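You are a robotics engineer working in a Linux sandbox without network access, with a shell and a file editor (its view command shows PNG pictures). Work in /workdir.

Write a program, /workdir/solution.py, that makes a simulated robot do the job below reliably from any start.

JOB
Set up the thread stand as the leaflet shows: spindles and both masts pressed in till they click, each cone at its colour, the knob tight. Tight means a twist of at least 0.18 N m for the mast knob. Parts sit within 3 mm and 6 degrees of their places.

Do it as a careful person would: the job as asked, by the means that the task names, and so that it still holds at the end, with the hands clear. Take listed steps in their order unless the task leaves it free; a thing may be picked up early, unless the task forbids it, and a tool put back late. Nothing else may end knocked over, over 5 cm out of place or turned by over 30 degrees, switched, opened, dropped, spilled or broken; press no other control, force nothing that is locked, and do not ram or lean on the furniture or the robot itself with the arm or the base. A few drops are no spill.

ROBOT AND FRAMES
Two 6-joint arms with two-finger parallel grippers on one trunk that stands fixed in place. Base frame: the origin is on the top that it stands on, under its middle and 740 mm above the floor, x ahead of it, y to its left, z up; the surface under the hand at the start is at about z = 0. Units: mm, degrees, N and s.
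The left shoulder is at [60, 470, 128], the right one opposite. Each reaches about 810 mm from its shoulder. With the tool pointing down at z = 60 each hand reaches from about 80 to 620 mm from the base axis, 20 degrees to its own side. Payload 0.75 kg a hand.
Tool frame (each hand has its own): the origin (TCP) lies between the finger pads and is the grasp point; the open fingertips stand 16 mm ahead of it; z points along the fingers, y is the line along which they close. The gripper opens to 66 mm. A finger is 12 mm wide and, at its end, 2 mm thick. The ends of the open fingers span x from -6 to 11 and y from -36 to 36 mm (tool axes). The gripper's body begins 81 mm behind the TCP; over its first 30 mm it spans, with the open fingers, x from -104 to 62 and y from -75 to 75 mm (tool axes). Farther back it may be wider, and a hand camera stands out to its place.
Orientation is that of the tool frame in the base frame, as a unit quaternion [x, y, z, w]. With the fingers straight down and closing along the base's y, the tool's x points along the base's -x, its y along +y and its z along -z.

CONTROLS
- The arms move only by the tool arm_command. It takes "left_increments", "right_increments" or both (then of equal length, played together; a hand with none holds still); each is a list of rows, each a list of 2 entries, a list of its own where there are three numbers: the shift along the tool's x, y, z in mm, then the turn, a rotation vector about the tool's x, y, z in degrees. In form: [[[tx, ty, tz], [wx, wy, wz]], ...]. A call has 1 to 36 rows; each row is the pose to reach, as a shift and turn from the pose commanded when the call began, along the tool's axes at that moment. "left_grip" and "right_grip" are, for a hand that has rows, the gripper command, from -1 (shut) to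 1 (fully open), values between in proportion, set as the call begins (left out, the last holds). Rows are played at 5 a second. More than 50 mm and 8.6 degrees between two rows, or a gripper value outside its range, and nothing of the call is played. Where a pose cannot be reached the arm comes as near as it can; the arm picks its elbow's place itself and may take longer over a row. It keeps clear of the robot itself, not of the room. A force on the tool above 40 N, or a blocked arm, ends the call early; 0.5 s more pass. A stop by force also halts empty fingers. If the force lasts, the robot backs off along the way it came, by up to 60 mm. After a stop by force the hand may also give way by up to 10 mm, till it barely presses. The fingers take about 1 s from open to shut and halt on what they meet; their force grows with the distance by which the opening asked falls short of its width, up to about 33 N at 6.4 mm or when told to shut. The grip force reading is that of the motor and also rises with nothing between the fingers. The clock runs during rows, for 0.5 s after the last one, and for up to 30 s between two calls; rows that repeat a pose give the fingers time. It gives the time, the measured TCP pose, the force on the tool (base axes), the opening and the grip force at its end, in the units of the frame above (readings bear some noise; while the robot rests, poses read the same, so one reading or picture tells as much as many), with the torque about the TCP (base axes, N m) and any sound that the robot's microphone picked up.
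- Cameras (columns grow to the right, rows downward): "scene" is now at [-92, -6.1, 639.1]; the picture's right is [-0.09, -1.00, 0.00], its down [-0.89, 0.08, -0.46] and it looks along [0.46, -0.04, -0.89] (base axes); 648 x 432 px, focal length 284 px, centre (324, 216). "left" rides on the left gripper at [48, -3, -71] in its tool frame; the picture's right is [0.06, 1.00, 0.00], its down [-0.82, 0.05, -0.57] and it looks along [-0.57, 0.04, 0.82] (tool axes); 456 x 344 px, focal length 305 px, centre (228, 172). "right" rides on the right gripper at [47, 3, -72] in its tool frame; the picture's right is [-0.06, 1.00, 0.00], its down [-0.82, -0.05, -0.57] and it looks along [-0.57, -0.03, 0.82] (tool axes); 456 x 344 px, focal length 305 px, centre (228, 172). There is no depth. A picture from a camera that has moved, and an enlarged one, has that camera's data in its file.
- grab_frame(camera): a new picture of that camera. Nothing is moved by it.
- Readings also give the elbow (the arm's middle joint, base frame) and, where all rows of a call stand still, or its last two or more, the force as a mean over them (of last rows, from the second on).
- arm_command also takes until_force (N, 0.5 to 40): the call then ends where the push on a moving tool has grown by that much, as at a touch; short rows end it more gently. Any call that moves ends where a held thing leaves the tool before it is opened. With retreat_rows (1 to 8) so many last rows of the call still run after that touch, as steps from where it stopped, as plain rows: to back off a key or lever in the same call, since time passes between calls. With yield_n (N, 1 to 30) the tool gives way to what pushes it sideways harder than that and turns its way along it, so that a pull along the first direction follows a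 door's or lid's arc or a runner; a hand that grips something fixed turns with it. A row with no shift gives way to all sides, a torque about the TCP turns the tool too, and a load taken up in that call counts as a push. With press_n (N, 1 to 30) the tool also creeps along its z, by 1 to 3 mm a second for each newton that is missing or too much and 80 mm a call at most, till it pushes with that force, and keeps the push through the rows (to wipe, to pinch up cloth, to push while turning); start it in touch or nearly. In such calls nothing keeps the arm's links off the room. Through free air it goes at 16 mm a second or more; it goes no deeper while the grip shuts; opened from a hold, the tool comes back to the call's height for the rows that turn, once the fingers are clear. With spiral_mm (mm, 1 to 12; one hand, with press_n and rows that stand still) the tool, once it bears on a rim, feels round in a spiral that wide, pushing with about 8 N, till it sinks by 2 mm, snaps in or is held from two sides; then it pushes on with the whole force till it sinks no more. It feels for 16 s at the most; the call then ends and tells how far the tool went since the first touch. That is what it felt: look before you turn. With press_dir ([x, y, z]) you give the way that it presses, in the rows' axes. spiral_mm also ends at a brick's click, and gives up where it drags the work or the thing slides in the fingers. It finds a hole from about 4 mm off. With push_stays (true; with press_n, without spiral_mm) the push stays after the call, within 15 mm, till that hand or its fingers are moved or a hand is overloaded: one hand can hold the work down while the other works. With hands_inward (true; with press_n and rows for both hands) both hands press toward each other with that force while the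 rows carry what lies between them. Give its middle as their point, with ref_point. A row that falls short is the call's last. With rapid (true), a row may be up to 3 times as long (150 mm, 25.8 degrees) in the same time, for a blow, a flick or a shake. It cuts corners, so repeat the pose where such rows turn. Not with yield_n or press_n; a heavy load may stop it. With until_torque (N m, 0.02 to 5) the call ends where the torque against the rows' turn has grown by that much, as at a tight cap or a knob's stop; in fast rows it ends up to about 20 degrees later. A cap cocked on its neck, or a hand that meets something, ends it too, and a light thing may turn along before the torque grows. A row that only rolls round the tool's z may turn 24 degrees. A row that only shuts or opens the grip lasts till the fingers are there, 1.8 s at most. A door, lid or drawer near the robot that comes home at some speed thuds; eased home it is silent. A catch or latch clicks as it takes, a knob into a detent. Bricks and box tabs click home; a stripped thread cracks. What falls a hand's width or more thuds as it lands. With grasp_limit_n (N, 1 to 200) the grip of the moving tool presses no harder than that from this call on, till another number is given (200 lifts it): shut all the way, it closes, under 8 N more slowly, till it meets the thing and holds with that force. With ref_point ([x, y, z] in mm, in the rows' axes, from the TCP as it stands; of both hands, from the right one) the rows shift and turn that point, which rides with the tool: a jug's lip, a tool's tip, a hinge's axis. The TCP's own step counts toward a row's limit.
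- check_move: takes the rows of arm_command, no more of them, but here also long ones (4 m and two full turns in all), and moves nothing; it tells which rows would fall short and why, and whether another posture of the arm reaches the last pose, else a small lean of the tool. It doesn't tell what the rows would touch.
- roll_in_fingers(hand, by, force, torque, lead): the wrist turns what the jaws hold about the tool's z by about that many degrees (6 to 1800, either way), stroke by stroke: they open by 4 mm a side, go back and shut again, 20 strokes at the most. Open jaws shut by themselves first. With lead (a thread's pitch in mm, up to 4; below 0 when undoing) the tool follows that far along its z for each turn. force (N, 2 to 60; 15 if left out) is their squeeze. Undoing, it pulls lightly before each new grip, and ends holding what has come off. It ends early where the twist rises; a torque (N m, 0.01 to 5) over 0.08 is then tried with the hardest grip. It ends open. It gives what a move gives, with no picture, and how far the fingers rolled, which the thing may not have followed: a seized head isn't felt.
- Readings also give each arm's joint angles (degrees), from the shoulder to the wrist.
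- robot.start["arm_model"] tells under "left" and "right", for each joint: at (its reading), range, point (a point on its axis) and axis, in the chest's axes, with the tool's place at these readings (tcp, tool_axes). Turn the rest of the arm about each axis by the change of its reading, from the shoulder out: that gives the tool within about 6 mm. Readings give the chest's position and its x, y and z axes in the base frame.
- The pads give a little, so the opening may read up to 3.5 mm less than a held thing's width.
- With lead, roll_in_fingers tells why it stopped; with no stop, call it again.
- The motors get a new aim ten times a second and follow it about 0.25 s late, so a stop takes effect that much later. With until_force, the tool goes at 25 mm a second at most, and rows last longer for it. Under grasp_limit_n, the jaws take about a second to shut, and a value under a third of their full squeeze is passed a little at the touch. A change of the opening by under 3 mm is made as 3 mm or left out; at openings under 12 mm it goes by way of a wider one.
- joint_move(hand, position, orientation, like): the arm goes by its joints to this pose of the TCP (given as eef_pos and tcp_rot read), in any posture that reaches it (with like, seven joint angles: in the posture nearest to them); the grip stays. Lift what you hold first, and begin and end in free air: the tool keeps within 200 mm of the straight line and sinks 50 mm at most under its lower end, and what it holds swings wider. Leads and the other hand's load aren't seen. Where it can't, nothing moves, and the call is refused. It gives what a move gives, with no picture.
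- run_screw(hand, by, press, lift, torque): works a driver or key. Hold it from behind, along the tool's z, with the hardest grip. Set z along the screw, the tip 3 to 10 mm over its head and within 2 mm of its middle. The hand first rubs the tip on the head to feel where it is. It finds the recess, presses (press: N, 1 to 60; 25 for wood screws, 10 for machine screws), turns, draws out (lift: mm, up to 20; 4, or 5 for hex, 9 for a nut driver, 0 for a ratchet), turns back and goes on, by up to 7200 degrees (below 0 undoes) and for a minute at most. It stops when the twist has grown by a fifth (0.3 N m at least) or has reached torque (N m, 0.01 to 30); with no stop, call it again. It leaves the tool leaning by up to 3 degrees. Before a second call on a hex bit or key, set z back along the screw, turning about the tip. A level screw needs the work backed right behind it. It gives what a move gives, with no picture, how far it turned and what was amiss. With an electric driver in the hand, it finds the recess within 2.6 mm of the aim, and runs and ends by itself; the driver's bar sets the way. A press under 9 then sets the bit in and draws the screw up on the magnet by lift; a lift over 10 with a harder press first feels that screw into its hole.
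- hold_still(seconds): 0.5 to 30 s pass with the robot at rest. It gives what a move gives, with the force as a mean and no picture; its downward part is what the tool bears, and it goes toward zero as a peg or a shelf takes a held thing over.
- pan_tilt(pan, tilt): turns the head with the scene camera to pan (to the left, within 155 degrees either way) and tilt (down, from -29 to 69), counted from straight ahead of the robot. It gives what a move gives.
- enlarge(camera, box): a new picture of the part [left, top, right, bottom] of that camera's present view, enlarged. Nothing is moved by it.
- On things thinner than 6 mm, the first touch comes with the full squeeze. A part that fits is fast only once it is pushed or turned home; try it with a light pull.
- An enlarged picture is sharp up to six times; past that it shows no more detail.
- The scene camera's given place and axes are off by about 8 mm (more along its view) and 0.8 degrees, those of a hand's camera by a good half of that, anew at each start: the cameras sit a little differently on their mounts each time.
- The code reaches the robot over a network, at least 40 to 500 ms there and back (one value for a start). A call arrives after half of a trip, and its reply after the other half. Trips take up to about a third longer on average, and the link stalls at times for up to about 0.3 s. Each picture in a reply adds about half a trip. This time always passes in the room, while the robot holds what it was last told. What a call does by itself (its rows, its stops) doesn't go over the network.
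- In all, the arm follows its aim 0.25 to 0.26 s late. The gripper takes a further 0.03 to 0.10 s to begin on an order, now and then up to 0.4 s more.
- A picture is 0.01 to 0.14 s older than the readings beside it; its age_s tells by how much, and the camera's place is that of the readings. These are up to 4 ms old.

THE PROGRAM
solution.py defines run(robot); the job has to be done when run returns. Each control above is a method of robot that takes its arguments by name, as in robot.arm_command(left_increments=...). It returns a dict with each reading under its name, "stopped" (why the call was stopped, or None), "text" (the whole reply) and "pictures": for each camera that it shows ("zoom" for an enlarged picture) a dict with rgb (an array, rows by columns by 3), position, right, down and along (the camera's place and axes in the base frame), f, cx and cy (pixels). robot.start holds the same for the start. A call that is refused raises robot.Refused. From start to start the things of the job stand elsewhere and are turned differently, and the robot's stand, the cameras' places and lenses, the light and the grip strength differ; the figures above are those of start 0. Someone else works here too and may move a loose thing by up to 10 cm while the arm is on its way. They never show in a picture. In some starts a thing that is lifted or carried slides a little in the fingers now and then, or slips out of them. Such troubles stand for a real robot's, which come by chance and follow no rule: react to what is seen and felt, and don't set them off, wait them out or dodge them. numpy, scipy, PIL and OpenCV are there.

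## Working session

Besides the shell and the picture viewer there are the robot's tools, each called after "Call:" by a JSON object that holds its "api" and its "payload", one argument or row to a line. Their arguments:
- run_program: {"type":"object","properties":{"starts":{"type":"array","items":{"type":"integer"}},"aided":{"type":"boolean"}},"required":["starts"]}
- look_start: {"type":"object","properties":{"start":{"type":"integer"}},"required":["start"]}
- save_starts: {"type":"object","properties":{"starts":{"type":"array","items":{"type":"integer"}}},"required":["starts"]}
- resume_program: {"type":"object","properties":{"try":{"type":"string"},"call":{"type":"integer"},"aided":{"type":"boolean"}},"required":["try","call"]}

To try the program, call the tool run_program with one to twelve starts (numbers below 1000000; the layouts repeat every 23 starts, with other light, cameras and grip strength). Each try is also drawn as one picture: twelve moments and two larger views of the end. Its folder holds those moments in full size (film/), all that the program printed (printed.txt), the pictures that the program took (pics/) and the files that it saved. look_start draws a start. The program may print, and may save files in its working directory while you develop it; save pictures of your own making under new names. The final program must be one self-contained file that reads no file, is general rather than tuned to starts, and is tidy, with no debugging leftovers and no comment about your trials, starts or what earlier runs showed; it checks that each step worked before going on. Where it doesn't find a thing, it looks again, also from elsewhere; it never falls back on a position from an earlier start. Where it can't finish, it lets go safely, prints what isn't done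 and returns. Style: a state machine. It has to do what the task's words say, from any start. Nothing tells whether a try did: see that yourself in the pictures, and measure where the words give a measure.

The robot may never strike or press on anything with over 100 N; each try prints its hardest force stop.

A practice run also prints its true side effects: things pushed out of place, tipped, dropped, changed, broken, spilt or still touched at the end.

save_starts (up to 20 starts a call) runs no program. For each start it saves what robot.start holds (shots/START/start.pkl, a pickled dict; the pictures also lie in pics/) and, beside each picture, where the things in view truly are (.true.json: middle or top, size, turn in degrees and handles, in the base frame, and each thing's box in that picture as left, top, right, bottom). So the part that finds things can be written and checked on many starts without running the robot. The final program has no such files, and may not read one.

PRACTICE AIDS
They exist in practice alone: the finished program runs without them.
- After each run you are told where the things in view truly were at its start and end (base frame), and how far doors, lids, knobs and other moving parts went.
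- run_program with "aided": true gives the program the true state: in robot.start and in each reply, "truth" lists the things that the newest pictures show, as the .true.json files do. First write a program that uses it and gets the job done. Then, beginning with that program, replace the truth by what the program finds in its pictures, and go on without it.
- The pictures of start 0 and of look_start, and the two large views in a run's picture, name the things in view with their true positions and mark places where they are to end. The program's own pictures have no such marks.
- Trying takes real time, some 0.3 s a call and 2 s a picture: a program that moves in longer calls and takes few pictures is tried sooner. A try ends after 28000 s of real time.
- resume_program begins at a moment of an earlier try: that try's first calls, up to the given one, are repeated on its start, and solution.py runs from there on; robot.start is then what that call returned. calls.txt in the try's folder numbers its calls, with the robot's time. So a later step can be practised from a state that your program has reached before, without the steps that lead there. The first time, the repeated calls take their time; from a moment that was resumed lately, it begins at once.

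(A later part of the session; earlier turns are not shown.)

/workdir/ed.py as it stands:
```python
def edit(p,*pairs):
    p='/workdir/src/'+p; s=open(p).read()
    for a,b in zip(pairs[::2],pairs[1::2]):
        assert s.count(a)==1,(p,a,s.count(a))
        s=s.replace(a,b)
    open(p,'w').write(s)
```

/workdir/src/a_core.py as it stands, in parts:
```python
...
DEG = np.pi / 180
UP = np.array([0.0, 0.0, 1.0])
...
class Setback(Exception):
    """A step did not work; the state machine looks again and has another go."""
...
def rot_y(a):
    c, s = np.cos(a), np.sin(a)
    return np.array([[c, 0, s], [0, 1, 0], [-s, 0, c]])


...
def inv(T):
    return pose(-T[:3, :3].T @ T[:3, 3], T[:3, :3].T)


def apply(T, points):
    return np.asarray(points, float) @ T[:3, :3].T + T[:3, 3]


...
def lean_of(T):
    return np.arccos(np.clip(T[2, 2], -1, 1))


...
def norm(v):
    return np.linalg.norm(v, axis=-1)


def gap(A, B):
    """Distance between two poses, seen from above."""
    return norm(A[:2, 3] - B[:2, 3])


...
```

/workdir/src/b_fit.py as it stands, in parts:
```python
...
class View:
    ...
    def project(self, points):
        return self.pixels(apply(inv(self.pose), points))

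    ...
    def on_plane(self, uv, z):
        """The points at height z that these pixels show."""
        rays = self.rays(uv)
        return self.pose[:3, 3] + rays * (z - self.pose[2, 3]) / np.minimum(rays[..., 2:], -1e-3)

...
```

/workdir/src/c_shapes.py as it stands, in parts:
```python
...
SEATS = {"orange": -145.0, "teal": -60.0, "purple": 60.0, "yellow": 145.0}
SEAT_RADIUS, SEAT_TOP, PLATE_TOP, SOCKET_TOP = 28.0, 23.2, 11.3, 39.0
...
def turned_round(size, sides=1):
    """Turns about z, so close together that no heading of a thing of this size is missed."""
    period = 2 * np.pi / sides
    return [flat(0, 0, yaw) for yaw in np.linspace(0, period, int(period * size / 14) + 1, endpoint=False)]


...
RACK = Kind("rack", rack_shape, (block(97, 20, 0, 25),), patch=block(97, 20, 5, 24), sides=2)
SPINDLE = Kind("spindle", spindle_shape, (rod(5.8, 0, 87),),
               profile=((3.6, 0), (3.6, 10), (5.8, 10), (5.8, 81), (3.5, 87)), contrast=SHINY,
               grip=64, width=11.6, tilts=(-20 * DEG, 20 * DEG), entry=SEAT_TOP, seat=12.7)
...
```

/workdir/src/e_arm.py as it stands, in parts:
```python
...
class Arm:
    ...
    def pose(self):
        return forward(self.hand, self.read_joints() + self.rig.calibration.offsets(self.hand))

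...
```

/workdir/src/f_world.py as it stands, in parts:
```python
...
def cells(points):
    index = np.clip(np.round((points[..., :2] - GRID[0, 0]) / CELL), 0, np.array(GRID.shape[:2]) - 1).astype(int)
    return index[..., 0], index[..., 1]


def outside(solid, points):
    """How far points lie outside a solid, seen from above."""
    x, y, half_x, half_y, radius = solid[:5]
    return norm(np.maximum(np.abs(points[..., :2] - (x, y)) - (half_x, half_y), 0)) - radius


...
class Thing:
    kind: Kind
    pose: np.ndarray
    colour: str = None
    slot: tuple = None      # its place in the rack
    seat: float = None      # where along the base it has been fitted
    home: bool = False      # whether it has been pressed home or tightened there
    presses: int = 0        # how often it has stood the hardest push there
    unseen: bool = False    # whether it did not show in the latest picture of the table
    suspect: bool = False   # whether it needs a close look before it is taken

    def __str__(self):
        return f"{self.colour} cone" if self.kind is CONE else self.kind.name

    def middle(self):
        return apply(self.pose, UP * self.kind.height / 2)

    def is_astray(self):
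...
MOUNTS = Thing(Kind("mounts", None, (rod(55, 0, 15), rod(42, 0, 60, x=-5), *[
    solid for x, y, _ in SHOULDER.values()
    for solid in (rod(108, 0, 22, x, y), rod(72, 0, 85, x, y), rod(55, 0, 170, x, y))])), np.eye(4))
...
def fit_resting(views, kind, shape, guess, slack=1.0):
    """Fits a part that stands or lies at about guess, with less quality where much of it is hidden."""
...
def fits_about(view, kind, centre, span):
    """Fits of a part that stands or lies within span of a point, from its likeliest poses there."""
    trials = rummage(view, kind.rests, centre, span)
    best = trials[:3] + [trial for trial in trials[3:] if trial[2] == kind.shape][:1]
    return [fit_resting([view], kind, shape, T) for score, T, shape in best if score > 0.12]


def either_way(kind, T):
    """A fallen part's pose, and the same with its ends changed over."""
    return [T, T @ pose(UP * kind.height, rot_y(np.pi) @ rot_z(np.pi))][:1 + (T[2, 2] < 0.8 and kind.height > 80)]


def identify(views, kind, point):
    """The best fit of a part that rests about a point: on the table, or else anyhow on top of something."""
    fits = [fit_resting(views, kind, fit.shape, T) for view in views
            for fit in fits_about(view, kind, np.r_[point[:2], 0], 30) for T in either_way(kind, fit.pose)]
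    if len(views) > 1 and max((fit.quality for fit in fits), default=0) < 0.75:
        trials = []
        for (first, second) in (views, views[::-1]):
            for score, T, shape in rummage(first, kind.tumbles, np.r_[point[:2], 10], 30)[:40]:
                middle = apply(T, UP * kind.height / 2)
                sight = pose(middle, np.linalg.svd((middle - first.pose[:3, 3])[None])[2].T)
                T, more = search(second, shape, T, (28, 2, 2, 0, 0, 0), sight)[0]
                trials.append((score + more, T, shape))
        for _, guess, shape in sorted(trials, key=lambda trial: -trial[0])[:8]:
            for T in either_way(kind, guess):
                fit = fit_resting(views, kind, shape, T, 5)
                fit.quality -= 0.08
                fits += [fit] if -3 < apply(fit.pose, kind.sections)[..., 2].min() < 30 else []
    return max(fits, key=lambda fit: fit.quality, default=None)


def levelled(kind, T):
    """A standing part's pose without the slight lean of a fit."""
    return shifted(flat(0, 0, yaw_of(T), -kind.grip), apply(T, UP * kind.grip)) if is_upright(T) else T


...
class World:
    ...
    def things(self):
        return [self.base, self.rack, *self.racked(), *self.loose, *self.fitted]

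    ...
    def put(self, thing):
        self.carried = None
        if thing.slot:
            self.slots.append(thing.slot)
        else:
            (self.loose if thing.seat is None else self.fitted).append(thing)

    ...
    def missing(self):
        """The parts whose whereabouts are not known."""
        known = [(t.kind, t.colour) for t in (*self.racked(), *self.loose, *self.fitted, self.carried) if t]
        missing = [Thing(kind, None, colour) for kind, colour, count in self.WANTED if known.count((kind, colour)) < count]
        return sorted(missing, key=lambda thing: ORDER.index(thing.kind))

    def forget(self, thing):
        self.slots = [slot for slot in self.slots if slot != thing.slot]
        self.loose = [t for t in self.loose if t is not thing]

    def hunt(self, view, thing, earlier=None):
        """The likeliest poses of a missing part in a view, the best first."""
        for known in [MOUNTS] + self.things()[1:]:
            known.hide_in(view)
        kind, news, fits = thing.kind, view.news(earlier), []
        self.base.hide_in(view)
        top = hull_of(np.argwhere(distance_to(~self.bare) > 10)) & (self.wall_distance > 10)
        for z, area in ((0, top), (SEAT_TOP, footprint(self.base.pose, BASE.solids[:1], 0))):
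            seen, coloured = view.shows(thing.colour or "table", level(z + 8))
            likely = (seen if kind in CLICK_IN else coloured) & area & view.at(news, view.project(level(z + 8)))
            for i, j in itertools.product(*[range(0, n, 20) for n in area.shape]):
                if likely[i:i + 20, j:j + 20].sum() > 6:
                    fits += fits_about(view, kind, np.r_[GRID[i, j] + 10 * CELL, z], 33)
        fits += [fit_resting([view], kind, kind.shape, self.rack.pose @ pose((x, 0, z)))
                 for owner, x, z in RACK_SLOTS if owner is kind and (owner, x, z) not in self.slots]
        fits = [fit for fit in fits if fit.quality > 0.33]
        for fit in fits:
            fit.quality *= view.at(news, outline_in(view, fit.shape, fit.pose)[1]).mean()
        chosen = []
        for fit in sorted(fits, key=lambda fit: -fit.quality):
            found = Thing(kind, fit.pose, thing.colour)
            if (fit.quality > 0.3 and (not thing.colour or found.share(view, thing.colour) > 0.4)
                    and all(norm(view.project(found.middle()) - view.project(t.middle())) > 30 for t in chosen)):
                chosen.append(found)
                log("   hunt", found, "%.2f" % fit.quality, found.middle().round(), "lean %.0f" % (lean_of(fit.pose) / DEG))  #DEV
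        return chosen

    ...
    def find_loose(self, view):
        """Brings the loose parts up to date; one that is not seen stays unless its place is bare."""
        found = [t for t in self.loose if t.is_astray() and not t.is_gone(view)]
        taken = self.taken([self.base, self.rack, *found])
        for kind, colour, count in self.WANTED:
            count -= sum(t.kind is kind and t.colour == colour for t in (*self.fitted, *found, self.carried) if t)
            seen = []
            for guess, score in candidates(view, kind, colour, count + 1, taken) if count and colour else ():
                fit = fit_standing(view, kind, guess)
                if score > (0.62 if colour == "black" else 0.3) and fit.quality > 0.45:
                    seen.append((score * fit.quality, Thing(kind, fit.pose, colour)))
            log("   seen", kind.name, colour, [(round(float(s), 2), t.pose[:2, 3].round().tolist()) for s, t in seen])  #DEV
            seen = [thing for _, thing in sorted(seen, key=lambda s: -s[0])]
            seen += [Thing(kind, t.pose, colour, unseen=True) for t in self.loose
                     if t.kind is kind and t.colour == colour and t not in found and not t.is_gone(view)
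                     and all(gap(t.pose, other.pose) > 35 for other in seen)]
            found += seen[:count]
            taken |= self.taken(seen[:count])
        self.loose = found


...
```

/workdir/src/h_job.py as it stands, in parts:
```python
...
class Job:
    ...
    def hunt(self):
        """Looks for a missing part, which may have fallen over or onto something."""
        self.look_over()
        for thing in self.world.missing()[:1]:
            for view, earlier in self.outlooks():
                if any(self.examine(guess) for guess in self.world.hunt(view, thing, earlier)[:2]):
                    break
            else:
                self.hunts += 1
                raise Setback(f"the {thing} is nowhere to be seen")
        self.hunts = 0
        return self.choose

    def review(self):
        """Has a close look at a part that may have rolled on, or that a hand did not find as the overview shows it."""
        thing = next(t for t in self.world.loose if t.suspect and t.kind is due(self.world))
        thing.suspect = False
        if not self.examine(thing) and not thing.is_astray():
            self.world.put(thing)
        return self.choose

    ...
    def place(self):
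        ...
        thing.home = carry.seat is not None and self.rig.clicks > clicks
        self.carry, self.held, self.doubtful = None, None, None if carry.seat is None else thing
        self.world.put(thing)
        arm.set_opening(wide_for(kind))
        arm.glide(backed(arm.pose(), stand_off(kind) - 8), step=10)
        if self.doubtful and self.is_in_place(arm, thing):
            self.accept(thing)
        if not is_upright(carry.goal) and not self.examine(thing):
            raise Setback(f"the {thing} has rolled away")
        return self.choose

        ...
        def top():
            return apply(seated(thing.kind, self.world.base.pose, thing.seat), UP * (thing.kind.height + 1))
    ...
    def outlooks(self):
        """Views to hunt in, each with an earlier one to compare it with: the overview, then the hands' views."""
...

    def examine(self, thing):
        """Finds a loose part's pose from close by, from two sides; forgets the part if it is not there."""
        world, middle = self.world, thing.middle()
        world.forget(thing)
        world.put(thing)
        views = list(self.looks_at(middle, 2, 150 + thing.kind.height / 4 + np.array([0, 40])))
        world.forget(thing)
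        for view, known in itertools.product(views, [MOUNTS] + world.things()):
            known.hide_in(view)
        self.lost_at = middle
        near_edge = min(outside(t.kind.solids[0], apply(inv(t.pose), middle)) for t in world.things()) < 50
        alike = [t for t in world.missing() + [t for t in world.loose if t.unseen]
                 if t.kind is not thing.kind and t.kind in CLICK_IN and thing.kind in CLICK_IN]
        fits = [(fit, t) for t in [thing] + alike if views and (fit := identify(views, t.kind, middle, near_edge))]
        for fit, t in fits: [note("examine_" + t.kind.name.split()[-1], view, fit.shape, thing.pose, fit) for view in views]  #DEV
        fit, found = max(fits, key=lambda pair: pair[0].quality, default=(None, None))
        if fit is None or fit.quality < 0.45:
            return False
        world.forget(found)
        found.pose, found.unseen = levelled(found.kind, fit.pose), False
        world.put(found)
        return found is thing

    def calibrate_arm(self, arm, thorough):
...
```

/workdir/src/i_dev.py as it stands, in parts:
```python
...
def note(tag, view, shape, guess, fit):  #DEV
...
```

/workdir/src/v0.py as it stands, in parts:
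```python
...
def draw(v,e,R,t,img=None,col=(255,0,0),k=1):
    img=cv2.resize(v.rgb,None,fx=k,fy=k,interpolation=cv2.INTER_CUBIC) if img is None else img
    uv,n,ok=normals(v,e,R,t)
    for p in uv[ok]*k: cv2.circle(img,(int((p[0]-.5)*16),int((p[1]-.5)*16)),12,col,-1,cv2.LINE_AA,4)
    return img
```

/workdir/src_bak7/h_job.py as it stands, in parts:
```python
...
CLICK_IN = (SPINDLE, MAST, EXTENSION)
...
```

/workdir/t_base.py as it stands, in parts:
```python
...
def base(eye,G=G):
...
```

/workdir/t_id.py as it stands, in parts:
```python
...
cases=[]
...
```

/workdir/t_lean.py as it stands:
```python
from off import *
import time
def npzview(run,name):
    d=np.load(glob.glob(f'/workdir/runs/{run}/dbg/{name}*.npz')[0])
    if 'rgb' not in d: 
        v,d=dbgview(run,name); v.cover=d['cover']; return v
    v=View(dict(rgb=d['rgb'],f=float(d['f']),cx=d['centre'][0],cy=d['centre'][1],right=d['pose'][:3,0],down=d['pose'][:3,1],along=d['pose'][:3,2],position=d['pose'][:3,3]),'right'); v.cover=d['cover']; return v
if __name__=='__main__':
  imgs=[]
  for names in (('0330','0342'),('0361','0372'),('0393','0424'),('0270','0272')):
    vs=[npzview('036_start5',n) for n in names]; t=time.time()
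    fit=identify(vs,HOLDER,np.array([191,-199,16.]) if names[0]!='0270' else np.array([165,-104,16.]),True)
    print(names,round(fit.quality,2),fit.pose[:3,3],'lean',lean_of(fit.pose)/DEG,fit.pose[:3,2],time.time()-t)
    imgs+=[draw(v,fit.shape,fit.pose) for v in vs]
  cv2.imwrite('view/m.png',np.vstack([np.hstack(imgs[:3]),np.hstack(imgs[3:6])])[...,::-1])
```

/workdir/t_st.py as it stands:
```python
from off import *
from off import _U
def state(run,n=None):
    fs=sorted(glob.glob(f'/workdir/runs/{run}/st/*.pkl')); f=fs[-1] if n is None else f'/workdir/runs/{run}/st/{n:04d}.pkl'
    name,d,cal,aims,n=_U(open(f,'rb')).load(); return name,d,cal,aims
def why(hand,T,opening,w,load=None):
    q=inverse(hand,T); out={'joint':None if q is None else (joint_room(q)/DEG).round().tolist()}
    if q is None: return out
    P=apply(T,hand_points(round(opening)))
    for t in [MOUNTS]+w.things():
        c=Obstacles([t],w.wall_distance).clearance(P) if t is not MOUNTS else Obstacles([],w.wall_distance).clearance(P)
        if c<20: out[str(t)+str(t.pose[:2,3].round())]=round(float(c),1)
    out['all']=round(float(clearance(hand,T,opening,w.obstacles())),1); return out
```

View /workdir/view/m.png

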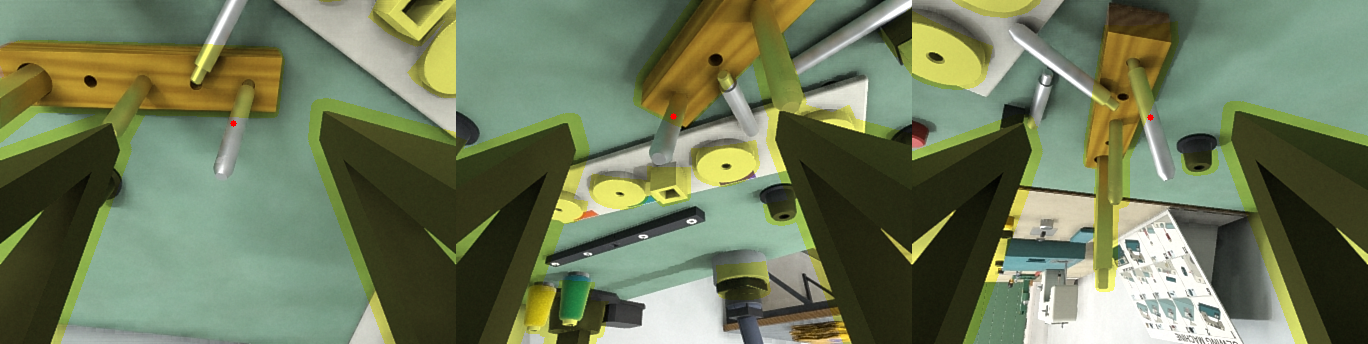

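```bash
cd /workdir && cat > t_c.py <<'E'
from t_id import *
ims=[]
for c in (0,1,2):
    name,k,p,views=cases[c]
    fits=[]
    t=time.time()
    for lean in (10,22):
      for T in turned_round(40):
        G=w.rack.pose@pose((-77,0,25))@T@pose(R=rot_y(lean*DEG))@pose(-UP*6)
        for sh in (k.shape,k.silhouette):
            fits.append(fit_resting(views,k,sh,G,5))
    for sh in (k.shape,k.silhouette):
        f=max((f for f in fits if f.shape==sh),key=lambda f:f.quality)
        print(c,sh.__name__,round(f.quality,2),f.pose[:3,3],apply(f.pose,UP*43.5),lean_of(f.pose)/DEG,time.time()-t)
    f=max(fits,key=lambda f:f.quality)
    ims.append(np.hstack([draw(v,f.shape,f.pose) for v in views]))
cv2.imwrite('view/m.png',np.vstack(ims)[...,::-1])
E
python3 t_c.py
```

```text
0 spindle_shape 0.68 [ 376.28 -212.3    22.86] [ 391.15 -218.89   63.2 ] 21.958058869696206 1.1603035926818848
0 silhouette 0.45 [ 378.28 -211.5    19.51] [ 390.05 -218.76   60.75] 18.52960497675906 1.1607458591461182
1 spindle_shape 0.65 [ 376.37 -212.39   22.74] [ 391.16 -218.97   63.11] 21.854965907591847 1.252983808517456
1 silhouette 0.63 [ 375.81 -213.05   23.75] [ 390.48 -218.62   64.32] 21.14089480646841 1.2533586025238037
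2 spindle_shape 0.64 [ 376.59 -214.18   22.32] [ 391.28 -219.62   62.89] 21.118524034575188 1.4006645679473877
2 silhouette 0.51 [ 376.38 -214.62   22.2 ] [ 390.9  -219.95   62.86] 20.822850921590955 1.401097059249878
```

View /workdir/view/m.png

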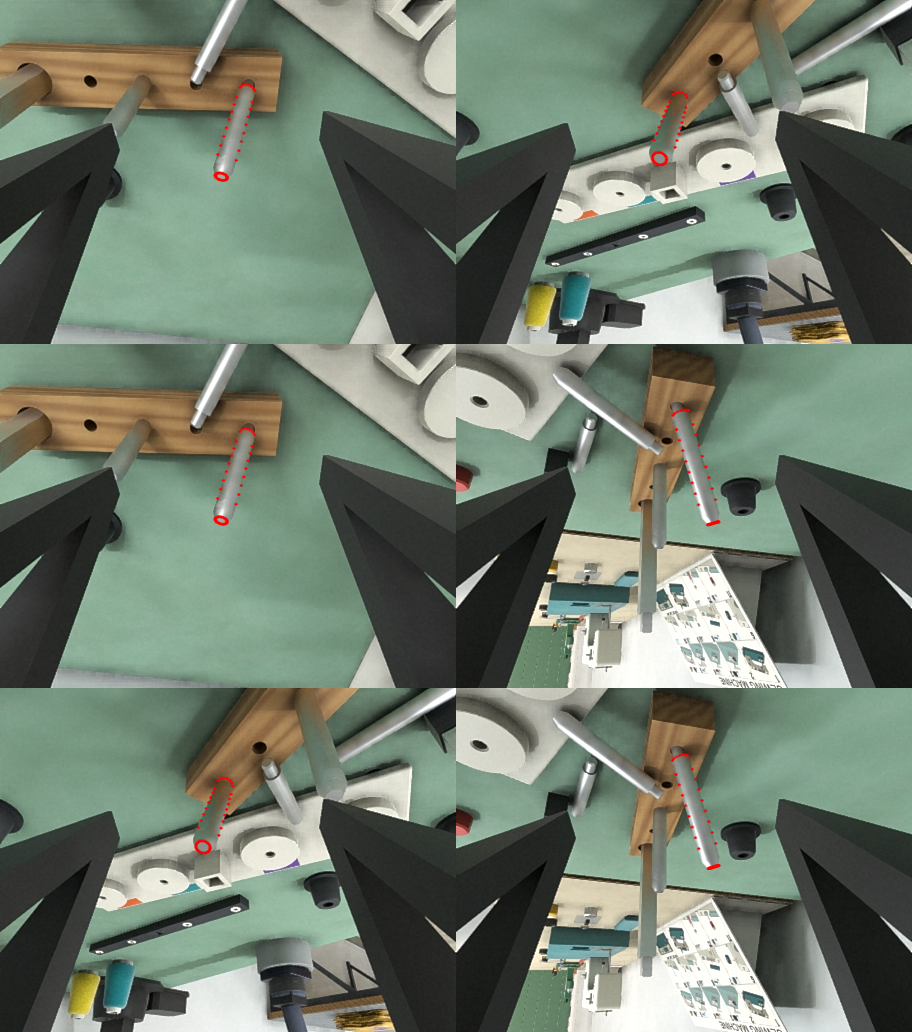

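```bash
cd /workdir && cat > e1.py <<'E'
from ed import edit
edit('f_world.py',
'''def identify(views, kind, point):
    """The best fit of a part that rests about a point: on the table, or else anyhow on top of something."""
    fits = [fit_resting(views, kind, fit.shape, T) for view in views
            for fit in fits_about(view, kind, np.r_[point[:2], 0], 30) for T in either_way(kind, fit.pose)]
''','''def fit_in_hole(views, kind, mouth):
    """Fits a rod that stands in a hole, straight or cocked."""
    leans = [np.eye(4)] + [T @ pose(R=rot_y(18 * DEG)) @ inv(T) for T in turned_round(36)]
    fits = [fit_resting(views, kind, kind.shape, mouth @ T @ pose(-UP * 6), 5) for T in leans]
    for fit in fits:
        fit.quality *= norm(fit.pose[:3, 3] - mouth[:3, 3]) < kind.width + 4
    return max(fits, key=lambda fit: fit.quality)


def identify(views, kind, point, holes):
    """The best fit of a part that rests about a point: on the table, in a hole, or anyhow on top of something."""
    fits = [fit_resting(views, kind, fit.shape, T) for view in views
            for fit in fits_about(view, kind, np.r_[point[:2], 0], 30) for T in either_way(kind, fit.pose)]
    fits += [fit_in_hole(views, kind, mouth) for mouth in holes if gap(mouth, pose(point)) < 35]
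''',
'''    def hunt(self, view, thing, earlier=None):
        """The likeliest poses of a missing part in a view, the best first."""
        for known in [MOUNTS] + self.things()[1:]:
            known.hide_in(view)
        kind, news, fits = thing.kind, view.news(earlier), []
''','''    def holes(self, kind):
        """The mouths of the empty holes that such a part fits into."""
        mouths = [self.rack.pose @ pose((x, 0, RACK.height)) for owner, x, z in RACK_SLOTS
                  if owner is kind and (owner, x, z) not in self.slots]
        return mouths + [self.base.pose @ pose((x, 0, SEAT_TOP)) for x in SEATS.values()
                         if kind is SPINDLE and all(t.seat != x for t in self.fitted)]

    def hide_in(self, view, but=None):
        """Covers the walls and the known things in a view."""
        for thing in [MOUNTS] + self.things():
            if thing is not but:
                thing.hide_in(view)
        behind = view.on_plane(np.dstack(np.indices(view.cover.shape)[::-1]), 0)
        view.cover[self.wall_distance[cells(behind)] < 3] = np.inf

    def hunt(self, view, thing, earlier=None):
        """The likeliest poses of a missing part in a view, the best first."""
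        self.hide_in(view, but=self.base)
        kind, news, fits = thing.kind, view.news(earlier), []
''',
'''        fits += [fit_resting([view], kind, kind.shape, self.rack.pose @ pose((x, 0, z)))
                 for owner, x, z in RACK_SLOTS if owner is kind and (owner, x, z) not in self.slots]
        fits = [fit for fit in fits if fit.quality > 0.33]
''','''        fits += [fit_in_hole([view], kind, mouth) for mouth in self.holes(kind)]
        fits = [fit for fit in fits if fit.quality > 0.33 and top[cells(apply(fit.pose, UP * kind.height / 2))]]
''',
'''                    and all(norm(view.project(found.middle()) - view.project(t.middle())) > 30 for t in chosen)):''',
'''                    and all(norm(found.middle() - t.middle()) > 35 for t in chosen)):''',
'''    unseen: bool = False    # whether it did not show in the latest picture of the table
''','',
'''seen += [Thing(kind, t.pose, colour, unseen=True) for t in self.loose''','''seen += [Thing(kind, t.pose, colour) for t in self.loose''')
edit('h_job.py',
'''        for thing in self.world.missing()[:1]:
            for view, earlier in self.outlooks():
                if any(self.examine(guess) for guess in self.world.hunt(view, thing, earlier)[:2]):
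                    break
            else:
                self.hunts += 1
                raise Setback(f"the {thing} is nowhere to be seen")
        self.hunts = 0
''','''        for thing in self.world.missing()[:1]:
            if not any(self.examine(guess, 0.6 - 0.08 * self.hunts) for guess in self.guesses(thing)):
                self.hunts += 1
                raise Setback(f"the {thing} is nowhere to be seen")
        self.hunts = 0
''',
'''    def examine(self, thing):
''','''    def guesses(self, thing):
        """Where a missing part may be, view by view, and no place twice."""
        tried = []
        for view, earlier in self.outlooks():
            fresh = [guess for guess in self.world.hunt(view, thing, earlier)
                     if all(norm(guess.middle() - point) > 25 for point in tried)][:3]
            tried += [guess.middle() for guess in fresh]
            yield from fresh

    def examine(self, thing, least=0.45):
''',
'''        for view, known in itertools.product(views, [MOUNTS] + world.things()):
            known.hide_in(view)
        self.lost_at = middle
        near_edge = min(outside(t.kind.solids[0], apply(inv(t.pose), middle)) for t in world.things()) < 50
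        alike = [t for t in world.missing() + [t for t in world.loose if t.unseen]
                 if t.kind is not thing.kind and t.kind in CLICK_IN and thing.kind in CLICK_IN]
        fits = [(fit, t) for t in [thing] + alike if views and (fit := identify(views, t.kind, middle, near_edge))]
        for fit, t in fits: [note("examine_" + t.kind.name.split()[-1], view, fit.shape, thing.pose, fit) for view in views]  #DEV
        fit, found = max(fits, key=lambda pair: pair[0].quality, default=(None, None))
        if fit is None or fit.quality < 0.45:
            return False
        world.forget(found)
        found.pose, found.unseen = levelled(found.kind, fit.pose), False
        world.put(found)
        return found is thing
''','''        for view in views:
            world.hide_in(view)
        fit = views and identify(views, thing.kind, middle, world.holes(thing.kind))
        if fit: [note("examine_" + thing.kind.name.split()[-1], view, fit.shape, thing.pose, fit) for view in views]  #DEV
        if not fit or fit.quality < least:
            return False
        thing.pose = levelled(thing.kind, fit.pose)
        world.put(thing)
        return True
''',
'''        thing.suspect = False
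        if not self.examine''','''        thing.suspect, self.lost_at = False, thing.middle()
        if not self.examine''',
'''            raise Setback(f"the {thing} has rolled away")''','''            self.lost_at = thing.middle()
            raise Setback(f"the {thing} has rolled away")''')
E
python3 e1.py && cat src/g_plan.py
```

```text
# ---------------------------------------------------------------- planning hand moves

WALL_ROOM = 85.0                   # the upper arm's corner keeps this far from a wall
SHOULDER_ROOM = 116.0               # the controller keeps the hand this far from its shoulder
PARK = {"left": tool_down((330, 440, 300), -10 * DEG), "right": tool_down((300, -450, 290), 10 * DEG)}
CRUISE = 135.0                      # long ways are taken at a height that clears any loose part
HEADINGS = np.arange(24) * 15 * DEG
TILTS = np.array([0, 10, 20, -15, 30, -30, 40, -40, 50]) * DEG


def clearance(hand, T, opening, obstacles, load=None):
    """How near the arm comes to anything with its tool at T; far below zero if it cannot be there."""
    q = inverse(hand, T)
    if joint_margin(q) < 0:
        return -100.0
    corner, elbow, wrist, _ = links(hand, q)
    if obstacles.wall_distance[cells(corner)] < WALL_ROOM:
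        return -100.0
    points = apply(T, hand_points(round(opening)))
    if load is not None:
        points = np.vstack([points, apply(T, load)])
    forearm = obstacles.clearance(np.linspace(elbow, wrist, 10), 90) - 38
    rail = apply(T, skin(RAIL))
    shoulder = (norm(rail[:, :2] - SHOULDER[hand][:2]) + np.maximum(rail[:, 2] - 200, 0)).min() - SHOULDER_ROOM
    table = min(3 * points[:, 2].min() + 4, points[:len(PALM), 2].min() + 1)
    return min(obstacles.clearance(points), forearm, shoulder, table)


def strain(hand, T):
    """A cost for joints near the ends of their ranges."""
    room = joint_room(inverse(hand, T)) / DEG
    return float(np.sum(np.maximum(1 - room / (20, 10, 30, 40, 20, 50, 12), 0) ** 2 * (1, 1, 3, 1, 1, 1, 2)))


def find_route(hand, A, B, opening, obstacles, load=None, margin=16.0):
    """Poses to pass through from A to B that keep clear of everything; a load stays upright."""
    ends = [(T, clearance(hand, T, opening, obstacles, load)) for T in (A, B)]

    def needed(T):
        return min(margin, *[start - 1.5 + 0.15 * max(norm((T - end)[:3, 3]) - 25 * (start < 4), 0) for end, start in ends])

    def passable(P, Q):
        poses = between(P, Q, np.linspace(0, 1, int(effort(P, Q) / 16) + 2))
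        joints = [inverse(hand, T) for T in poses]
        if any(q is None for q in joints) or np.abs(np.diff(joints, axis=0)).max() > 25 * DEG:
            return False
        order = np.argsort(np.arange(len(poses)) * 0.618 % 1)[::-1]
        return all(clearance(hand, poses[i], opening, obstacles, load) >= needed(poses[i]) for i in order)

    def ways_up(T):
        ways = [shifted(T, UP * rise) for rise in (20, 45, 80, 130, 190)]
        return [T] + list(itertools.takewhile(lambda P: passable(T, P), ways))

    def cost(ends):
        lowest = [apply(T, [TIPS] if load is None else load)[:, 2].min() for T in ends]
        return length([A, *ends, B]) + min(gap(A, B), 300) / 100 * np.maximum(CRUISE - np.array(lowest), 0).sum()

    starts, goals = ways_up(A), ways_up(B)
    for P, Q in sorted(itertools.product(starts, goals), key=cost):
        if passable(P, Q):
            return [P] * (P is not A) + [Q] + [B] * (Q is not B)
    random = np.random.default_rng(0)
    trees = [[[A, P] for P in starts[-2:]], [[B, Q] for Q in goals[-2:]]]
    for attempt in range(400):
        middle = between(A, B, [random.uniform()])[0]
        scatter = min(40 + 2 * attempt, 160)
        R = rot_z(random.uniform(-np.pi, np.pi) * min(0.2 + attempt / 40, 1)) @ middle[:3, :3]
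        if load is None and attempt % 2:
            R = tool_down((0, 0, 0), heading_of(pose(R=R)))[:3, :3]
        via = pose([*(middle[:2, 3] + random.normal(0, scatter, 2)), random.uniform(150, 370)], R)
        if clearance(hand, via, opening, obstacles, load) < margin:
            continue
        joined = []
        for tree in trees:
            nearest = sorted(tree, key=lambda way: length(way + [via]))[:4]
            joined.append(next((way for way in nearest if passable(way[-1], via)), None))
            if joined[-1]:
                tree.append(joined[-1] + [via])
        if all(joined):
            return joined[0][1:] + [via] + joined[1][::-1]
    raise Setback(f"the {hand} hand found no clear way")


def length(poses):
    return sum(effort(P, Q) for P, Q in zip(poses, poses[1:]))


def holding(kind, spin, tilt):
    """The tool's pose in a part's frame when it holds the part."""
    T = tool_down((0, 0, 0), spin, tilt)
    return shifted(T, UP * kind.grip - apply(T, PAD))


def grasp(P, kind, spin, tilt):
    """The tool's pose on a part at P, drawn back as far as the fingertips need to clear the table."""
    T = P @ holding(kind, spin, tilt)
    lowest = apply(T, finger_points(0, 1, back=16))[:, 2].min()
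    return backed(T, max(1 - lowest, 0) / max(-T[2, 2], 0.5))


def wide_for(kind):
    return min(kind.width + 20, 64)


def backed(T, by):
    """The tool drawn back along its own axis."""
    return T @ pose((0, 0, -by))


def stand_off(kind):
    """How far the hand stays back from a part to look at it."""
    return kind.height - kind.grip + 28


def best_spin(hand, kind, P, tilt, rise, obstacles, extra=None):
    """The best way round to hold a part at P, open, back off and be higher by rise; (cost, spin)."""
    best = (np.inf, None)
    if norm(P[:2, 3] - SHOULDER[hand][:2]) > 605 + 200 * abs(np.sin(tilt)):
        return best
    for spin in np.arange(kind.sides) * 2 * np.pi / kind.sides if kind.sides else HEADINGS:
        T = P @ holding(kind, spin, tilt)
        if abs(T[2, 1]) > 0.15 or T[2, 2] > -0.4:
            continue
        T = grasp(P, kind, spin, tilt)
        poses = [T, backed(T, stand_off(kind)), shifted(T, UP * rise)]
        if min(joint_margin(inverse(hand, S)) for S in poses) < 2 * DEG:
            continue
        cost = max(strain(hand, S) for S in poses) + obstacles.dislike(T) + (extra(T) if extra else 0)
        if cost < best[0]:
            room = min(clearance(hand, S, wide_for(kind), obstacles) for S in poses)
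            cost += max(1 - room / 20, 0) ** 2 * 3 + (0 if room > 4 else 5 if room > 0.5 else np.inf)
            best = min(best, (cost, spin), key=lambda b: b[0])
    return best


@dataclass
class Carry:
    """One hand takes a thing and sets it down at goal: on the stand at seat, in the rack, or on the table."""

    thing: Thing
    goal: np.ndarray
    seat: float
    hand: str
    tilt: float
    cost: float = 0.0
    pick_tilt: float = 0.0
    pick_spin: float = 0.0
    place_spin: float = 0.0
    slot: tuple = None
    tries: int = 0

    def depth(self):
        """How far the part sinks into its place."""
        kind = self.thing.kind
        return RACK.height - self.slot[2] if self.slot else 0 if self.seat is None else kind.entry - kind.seat

    def rise_at_pick(self):
        return 35 if self.thing.pose[2, 3] > 2 else 20

    def rise_at_goal(self):
        """How far above its place the part waits for a last look."""
        return self.depth() + (24 if self.goal[2, 3] < 100 else 14)

    def plan_placing(self, obstacles):
        cost, self.place_spin = best_spin(self.hand, self.thing.kind, self.goal, self.tilt, self.rise_at_goal(), obstacles)
        self.cost += cost
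        return cost < np.inf


def tilts_for(thing, goal):
    """How the hand may be tilted on a part as it sets it down and as it takes it: (tilt, cost, tilt).

    The table leaves room to turn a fallen part by little over a right angle; it drops the rest of the way.
    """
    if is_upright(thing.pose):
        low, high = thing.kind.tilts
        return [(tilt, (tilt / (30 * DEG)) ** 2, tilt) for tilt in TILTS if low - 1e-6 < tilt < high + 1e-6]
    before, after = lean_of(thing.pose), lean_of(goal)
    mean, rest = (before + after) / 2, max(before - after - 94 * DEG, 0) / 2
    return [(side * (mean + more - rest), (more / (25 * DEG)) ** 2, side * (mean + more + rest))
            for more in np.array([0, 4, -4, 8, -8, 20, -20, 35, -35]) * DEG for side in (1, -1) if rest < 11 * DEG]


def plan_carry(thing, goal, seat, obstacles):
    """The best way for one hand to carry a thing to goal; None if there is none."""
    kind, best = thing.kind, None
    for tilts, hand in itertools.product(tilts_for(thing, goal), HANDS):
        carry = Carry(thing, goal, seat, hand, *tilts)
        plan_picking = functools.partial(best_spin, hand, kind, thing.pose, carry.pick_tilt, carry.rise_at_pick(), obstacles)
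        if (best and best.cost < carry.cost) or not (is_upright(thing.pose) or plan_picking()[0] < np.inf):
            continue
        if not carry.plan_placing(obstacles):
            continue
        roll = inverse(hand, grasp(goal, kind, carry.place_spin, carry.tilt))[5]
        cost, carry.pick_spin = plan_picking(lambda T: 0.05 * abs(inverse(hand, T)[5] - roll))
        carry.cost += cost
        if carry.cost < (best.cost if best else np.inf):
            best = carry
    return best


def plan_press(point, obstacles, preferred):
    """The best hand and tool pose to press straight down on a point with the fingertips."""
    options = []
    for hand, tilt, heading in itertools.product(HANDS, TILTS[:3], HEADINGS):
        T = tool_down((0, 0, 0), heading, tilt)
        T = shifted(T, point - apply(T, TIPS))
        above = shifted(T, UP * 14)
        if joint_margin(inverse(hand, above)) > 2 * DEG and joint_margin(inverse(hand, T)) > 2 * DEG:
            out = T[:2, 3] - SHOULDER[hand][:2]
            askew = abs(wrap(heading - np.arctan2(out[1], out[0])))
            cost = strain(hand, above) + (tilt / (20 * DEG)) ** 2 + 0.2 * askew + (hand != preferred)
            cost += obstacles.dislike(T)
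            options.append((cost, hand, T))
    for _, hand, T in sorted(options, key=lambda option: option[0]):
        if clearance(hand, T, 20, obstacles) > 7:
            return hand, T
    raise Setback("no hand can press there")


def plan_inspection(thing, obstacles):
    """Hands and tool poses from which to look at a part, the best first and no two alike."""
    options, chosen = [], []
    for hand, tilt, heading in itertools.product(HANDS, TILTS[:7], HEADINGS[::2]):
        T = backed(thing.pose @ holding(thing.kind, heading, tilt), stand_off(thing.kind))
        if joint_margin(inverse(hand, T)) > 2 * DEG:
            options.append((strain(hand, T) + (tilt / (20 * DEG)) ** 2, hand, T))
    for _, hand, T in sorted(options, key=lambda option: option[0]):
        if len(chosen) < 2 and all(effort(T, S) > 200 for _, S in chosen) and clearance(hand, T, 66, obstacles) > 12:
            chosen.append((hand, T))
    return chosen


def plan_looks(hand, targets, obstacles, count, margin, distances=(210, 330)):
    """Tool poses, as unlike each other as may be, from which the hand's camera sees the targets."""
    random, options = np.random.default_rng(1), []
    for _ in range(400):
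        T = tool_down((0, 0, 0), random.uniform(-np.pi, np.pi), random.uniform(-20, 35) * DEG)
        sight = np.array([48, 0, -71]) + np.array([-0.42, 0, 0.91]) * random.uniform(*distances)
        T = shifted(T, targets[random.integers(len(targets))] - apply(T, sight))
        q = inverse(hand, T)
        if joint_margin(q) > 10 * DEG and abs(q[5]) < 125 * DEG and clearance(hand, T, 66, obstacles) > margin:
            options.append((q, T))
    if not options:
        return []
    joints = np.array([q for q, _ in options]) * (2, 1, 1, 1, 1, 0.5)
    chosen = [norm(joints - joints.mean(0)).argmin()]
    while len(chosen) < min(count, len(options)):
        chosen.append(np.min([norm(joints - joints[i]) for i in chosen], 0).argmax())
    return [options[i][1] for i in chosen[:1] + sorted(chosen[1:], key=lambda i: joints[i, 5])]


# ---------------------------------------------------------------- planning the job

def seats_for(kind):
    return list(SEATS.values()) if kind in ORDER[:3] else [0.0]


def seated(kind, base, seat):
    return base @ pose((seat, 0, kind.seat))


def obstacles_when(world, thing, base):
    """The obstacles there will be when it is this part's turn, with the base at this pose."""
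    turn_of = ORDER.index(thing.kind)
    fitted = [Thing(kind, seated(kind, base, seat)) for kind in ORDER[:turn_of] for seat in seats_for(kind)]
    fitted += [Thing(t.kind, seated(t.kind, base, t.seat)) for t in world.fitted if t.kind is thing.kind]
    waiting = [t for t in world.racked() + world.loose if ORDER.index(t.kind) >= turn_of and not t.same(thing)]
    return fitted + [Thing(BASE, base), world.rack], waiting


def can_be_fitted(world, thing, at, base):
    """Whether one hand will be able to take a part from at straight to its place."""
    stand, waiting = obstacles_when(world, thing, base)
    seat = max(free_seats(world, thing), key=lambda x: norm(apply(base, (x, 0, 0)) - SHOULDER["right"]))
    obstacles = Obstacles(stand + waiting, world.wall_distance)
    carry = plan_carry(Thing(thing.kind, at), seated(thing.kind, base, seat), seat, obstacles)
    return carry is not None and carry.cost < 5


def spots_for(world, thing, keep_out):
    """Poses on the bare table with room for a part all round."""
    blocked = ~(world.bare | footprint(thing.pose, thing.kind.solids, 30))
    blocked = distance_to(distance_to(~blocked) > 5) <= 5
    blocked |= keep_out | (world.wall_distance < 40) | (GRID[..., 0] < 10) | (np.abs(GRID[..., 1]) > 540)
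    for other in [MOUNTS] + world.things():
        if not other.same(thing):
            blocked |= footprint(other.pose, other.kind.solids, 8)
    room = distance_to(blocked)
    _, _, half_x, half_y, radius = thing.kind.solids[0][:5]
    points = GRID[::5, ::5].reshape(-1, 2)
    spine = np.linspace(-half_x, half_x, 21)[:, None] if thing.kind is BAR else np.zeros((1, 1))
    for yaw in np.arange(0, 180, 15) * DEG if thing.kind.sides else (0.0,):
        spare = room[cells(points[:, None] + spine * rot_z(yaw)[:2, 0])].min(1) - 1.3 * half_y - radius
        for point, extra in zip(points[spare > 10], spare[spare > 10]):
            yield flat(*point, yaw), extra


def plan_set_aside(world, thing, base, keep_out, only_useful=False):
    """A carry to a spot on the table from which the part can be fitted when its turn comes."""
    seat = SEATS[thing.colour] if thing.kind is CONE else 0.0
    stand = Thing(BASE, base)
    takers = [hand for hand in HANDS if norm(apply(base, (seat, 0, 0))[:2] - SHOULDER[hand][:2]) < 590] or HANDS
    givers = [hand for hand in HANDS if norm(thing.pose[:2, 3] - SHOULDER[hand][:2]) < 660] or HANDS

    def cost(spot):
        T, spare = spot
        reach = {hand: norm(T[:2, 3] - SHOULDER[hand][:2]) for hand in HANDS}
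        far = sum(min(max(reach[hand] - 500, 280 - reach[hand], 0) for hand in hands) for hands in (givers, takers))
        return (far / 40 + max(35 - spare, 0) / 12 + gap(T, thing.pose) / 400
                + max(elbow_room(thing.kind) + 15 - distance_from_row(stand.pose, T), 0) / 8)

    obstacles, spots = world.obstacles(thing), sorted(spots_for(world, thing, keep_out), key=cost)
    limit, options = 5 if is_upright(thing.pose) else 8, []
    for T in unlike([T for T, _ in spots], 40):
        if carry := plan_carry(thing, T, None, obstacles):
            useful = can_be_fitted(world, thing, T, base)
            if useful and carry.cost < limit:
                return carry
            options.append((max(carry.cost, limit) + 2 * (not useful), carry))
    cost, fallback = min(options, key=lambda option: option[0], default=(np.inf, None))
    if cost > limit + 2 and not is_upright(thing.pose):
        roomy = unlike([T for T, spare in spots if spare > thing.kind.height / 2 + 5], 10)
        return plan_turning(thing, roomy, obstacles) or fallback
    return None if only_useful else fallback


def unlike(poses, count):
    """The first few poses, leaving out those that are much like one before."""
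    chosen = []
    for T in poses:
        if len(chosen) < count and all(gap(T, S) + 100 * abs(wrap(yaw_of(T) - yaw_of(S), np.pi)) > 35 for S in chosen):
            chosen.append(T)
    return chosen


def plan_turning(thing, spots, obstacles):
    """A carry that lays a fallen part on its side in such a way that a hand can stand it up."""
    options = []
    for T in spots:
        for yaw in HEADINGS[::3]:
            goal = flat(*T[:2, 3], yaw) @ thing.kind.lying
            first = plan_carry(thing, goal, None, obstacles)
            second = first and plan_carry(Thing(thing.kind, goal), T, None, obstacles)
            options += [(first.cost + 2 * second.cost, first)] if second else []
        if len(options) > 4:
            break
    return min(options, key=lambda option: option[0], default=(0, None))[1]


def plan_putting_down(world, carry):
    """A carry that gets the part in hand back into the rack or onto the table."""
    thing = carry.thing
    slots = [slot for slot in RACK_SLOTS if slot[0] is thing.kind and slot not in world.slots]
    goals = [(world.rack.pose @ pose((x, 0, z)), (kind, x, z)) for kind, x, z in slots]
    spots = sorted(spots_for(world, thing, False), key=lambda s: gap(s[0], thing.pose) + 8 * max(35 - s[1], 0))
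    goals += [(T if is_upright(carry.goal) else T @ thing.kind.lying, None) for T, _ in spots[:400:8]]
    obstacles = world.obstacles()
    for goal, slot in goals:
        down = Carry(thing, goal, None, carry.hand, carry.tilt, slot=slot)
        if down.plan_placing(obstacles):
            return down
    raise Setback(f"there is no room to put the {thing} down")


def distance_from_row(base, T):
    return outside(block(145, 0, 0, 0), apply(inv(base), T[:3, 3]))


def elbow_room(kind):
    """How far a loose part has to be from the row of seats for the hand to get at it."""
    return {BAR: 100, KNOB: 90, CONE: 85}.get(kind, 75)


# ---------------------------------------------------------------- planning where the base goes

GYRATION = 170.0    # how the base's friction resists turning, against sliding
DETOURS = [(1, 0), (1, -25 * DEG), (1, 25 * DEG), (0.5, 0), (0.6, -50 * DEG), (0.6, 50 * DEG)]


def pulled(base, seat, to, steps):
    """The poses that the base passes through when the seat at one end is pulled straight to a point."""
    poses = [base]
    step = (to - apply(base, (seat, 0, 0))[:2]) / steps
    for _ in range(steps):
        lever = poses[-1][:2, 1] * seat / GYRATION
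        slide = np.linalg.solve(np.eye(2) + np.outer(lever, lever), step)
        poses.append(flat(*(poses[-1][:2, 3] + slide), yaw_of(poses[-1]) + lever @ slide / GYRATION))
    return poses


@dataclass
class Pull:
    """A hand grips an end seat of the base, its fingers one behind the other, and slides it."""

    hand: str
    grip: np.ndarray    # the tool's pose in the base's frame
    poses: list         # the base's poses on the way


def plan_pull(base, seat, to, obstacles):
    way = to - apply(base, (seat, 0, 0))[:2]
    poses = pulled(base, seat, to, int(norm(way) / 12) + 1)
    if min(obstacles.fixed.clearance(apply(B, skin(BASE.solids[0]))) for B in poses[1:]) < obstacles.gap:
        return None
    options = []
    for hand, side, tilt in itertools.product(HANDS, (-1, 1), (0, 15 * DEG)):
        T = tool_down((0, 0, 0), np.arctan2(way[1], way[0]) + side * np.pi / 2 - yaw_of(poses[len(poses) // 2]), tilt)
        grip = shifted(T, (seat, 0, SEAT_TOP - 0.5) - apply(T, PAD))
        tools = [backed(poses[0] @ grip, 45), poses[0] @ grip, poses[-1] @ grip, backed(poses[-1] @ grip, 30)]
        if min(joint_margin(inverse(hand, S)) for S in tools) > 6 * DEG:
            options.append((max(strain(hand, S) for S in tools) + 4 * tilt, hand, grip))
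    for _, hand, grip in sorted(options, key=lambda option: option[0]):
        if min(clearance(hand, B @ grip, 66, obstacles.tall) for B in poses[::-2] + poses[:1]) > 8:
            return Pull(hand, grip, poses)
    return None


def workable(base, slack=0.0):
    """Whether the right hand can turn the knob and reach every seat with the base here."""
    reach = norm(apply(base, [(x, 0, 0) for x in (0, -145, 145)])[:, :2] - SHOULDER["right"][:2])
    return (reach[0] < 444 + slack and reach[1:].max() < 582 + slack and norm(base[:2, 3]) > 195 - slack
            and apply(base, skin(BASE.solids[0], 200.0))[:, 0].min() > 10 - slack)


def plan_pulls(base, goal, obstacles):
    """Pulls at the two ends in turn that bring the base near goal; None if they don't."""
    pulls = []
    for _ in range(6):
        errors = {seat: apply(goal, (seat, 0, 0))[:2] - apply(base, (seat, 0, 0))[:2] for seat in (-145.0, 145.0)}
        if max(map(norm, errors.values())) < 25 and workable(base, 6):
            return pulls
        pull = None
        for seat, (share, veer) in itertools.product(sorted(errors, key=lambda x: -norm(errors[x])), DETOURS):
            way = rot_z(veer)[:2, :2] @ errors[seat]
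            way *= share * min(1, 130 / (abs(way @ base[:2, 1]) + 1), 200 / (norm(way) + 1))
            if not pull and norm(way) > (8 if (share, veer) == DETOURS[0] else 35):
                pull = plan_pull(base, seat, apply(base, (seat, 0, 0))[:2] + way, obstacles)
        if not pull:
            return None
        pulls.append(pull)
        base = pull.poses[-1]
    return None


class Move:
    """A plan to bring the base to goal: the pulls, and the loose parts that are in the way."""

    def __init__(self, world, goal):
        self.goal, self.cost = goal, np.inf
        self.fixed = Obstacles([world.rack], world.wall_distance)
        self.tall = Obstacles([world.rack, *world.racked()], world.wall_distance)
        self.gap = min(14, self.fixed.clearance(apply(world.base.pose, skin(BASE.solids[0]))) - 2)
        self.pulls = plan_pulls(world.base.pose, goal, self)
        if self.pulls is None:
            return
        self.poses = [B for pull in self.pulls for B in pull.poses[1:]]
        self.end = self.poses[-1] if self.poses else world.base.pose
        self.in_the_way = [t for t in world.loose if self.is_hindered_by(t, world)]
        self.cost = (sum(0.4 + length(pull.poses) / 400 for pull in self.pulls) + len(self.in_the_way)
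                     + working_cost(self.end[None])[0])

    def is_hindered_by(self, thing, world):
        if not self.pulls:
            return False
        points = apply(thing.pose, skin(thing.kind.solids[0]))
        nearest = [outside(BASE.solids[0], apply(inv(B), points)).min() for B in [world.base.pose] + self.poses]
        if min(nearest[1:]) < min(15, nearest[0] - 2) or distance_from_row(self.end, thing.pose) < elbow_room(thing.kind):
            return True
        alone = Obstacles([thing], world.wall_distance)
        return thing.kind.height > 50 and any(
            clearance(pull.hand, B @ pull.grip, 66, alone) < 8 for pull in self.pulls for B in pull.poses[::2])

    def swept(self):
        return np.any([footprint(B, BASE.solids[:1], 12) for B in self.poses], 0)


def working_cost(bases):
    """For each pose of the base, a cost for the long reaches and hand-overs that it needs."""
    seats = bases[:, None, :2, 3] + np.array(list(SEATS.values()))[:, None] * bases[:, None, :2, 0]
    left, right = (norm(seats - SHOULDER[hand][:2]) for hand in HANDS)
    near_pole = np.maximum(170 - norm(seats).min(1), 0) / 50
    return np.clip((left - 540) / 110, 0, 1).sum(1) * 0.7 + (np.maximum(right - 530, 0) / 70).sum(1) + near_pole


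def plan_move(world):
    """The cheapest Move to a pose where the arms can do the whole job."""
    now = world.base.pose
    goals = np.array([flat(*(SHOULDER["right"][:2] + reach * rot_z(bearing)[:2, 0]), yaw_of(now) + turned)
                      for reach in (440, 425, 410) for bearing in np.arange(40, 82, 2) * DEG
                      for turned in np.arange(-70, 71, 5) * DEG])
    goals = goals[[workable(goal) for goal in goals]]

    def nearest(thing):
        points = apply(thing.pose, skin(thing.kind.solids[0], 20.0))
        return outside(BASE.solids[0], (points - goals[:, None, :3, 3]) @ goals[:, :3, :3]).min(1)
    ends = np.array([(-145, 0, 0, 1), (145, 0, 0, 1)]).T
    costs = working_cost(goals) + norm(((goals - now) @ ends).transpose(0, 2, 1)).sum(1) / 250
    costs += sum(nearest(thing) < 20 for thing in world.loose)
    costs[(nearest(world.rack) < 20) | (nearest(MOUNTS) < 20)] = np.inf
    moves = []
    for i in np.argsort(costs)[:np.isfinite(costs).sum()]:
        move = Move(world, goals[i])
        moves += [move] if move.pulls is not None else []
        if len(moves) == 40:
            break
    if not moves:
        raise Setback("there is no way to slide the base within reach")
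    return min(moves, key=lambda move: move.cost)


# ---------------------------------------------------------------- what to do next

def due(world):
    """The kind of part that the leaflet has next; None once all are fitted."""
    return next((kind for kind in ORDER if sum(t.kind is kind for t in world.fitted) < len(seats_for(kind))), None)


def free_seats(world, thing):
    taken = [t.seat for t in world.fitted if t.kind is thing.kind]
    seats = [SEATS[thing.colour]] if thing.kind is CONE else seats_for(thing.kind)
    return [seat for seat in seats if seat not in taken]


def plan_clearing(world):
    """A carry that takes a waiting part from beside the base, where the parts before it would shut it in."""
    base = world.base.pose
    for thing in world.loose:
        if (is_upright(thing.pose) and distance_from_row(base, thing.pose) < elbow_room(thing.kind) + 10
                and not can_be_fitted(world, thing, thing.pose, base)):
            if carry := plan_set_aside(world, thing, base, False, only_useful=True):
                return carry
    return None


def plan_fitting(world, things):
    """A carry that fits one of these parts, or else stands it where it can be fitted from, or clears its surroundings."""
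    base, options = world.base.pose, []
    for thing in things:
        shoulder = SHOULDER["left" if thing.pose[1, 3] > 100 else "right"]
        reach, seat = max((norm((apply(base, (x, 0, 0)) - shoulder)[:2]), x) for x in free_seats(world, thing))
        rank = (not thing.is_astray(), -round(reach), thing.slot[1] if thing.slot else gap(thing.pose, base))
        options.append((rank, seat, thing))
    for limit, (_, seat, thing) in itertools.product((5, np.inf), sorted(options, key=lambda option: option[0])):
        if is_upright(thing.pose):
            carry = plan_carry(thing, seated(thing.kind, base, seat), seat, world.obstacles(thing))
            if carry and carry.cost < limit:
                return carry
        only_useful = limit < np.inf and is_upright(thing.pose)
        if thing.slot is None and (carry := plan_set_aside(world, thing, base, False, only_useful)):
            return carry
    for thing in things:
        around = footprint(thing.pose, thing.kind.solids, 100)
        for other in sorted(world.loose, key=lambda t: gap(t.pose, thing.pose)):
            if other is not thing and (around & footprint(other.pose, other.kind.solids, 0)).any():
                if carry := plan_set_aside(world, other, base, around):
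                    return carry
    raise Setback(f"no hand can get the {things[0]} to its place")
```

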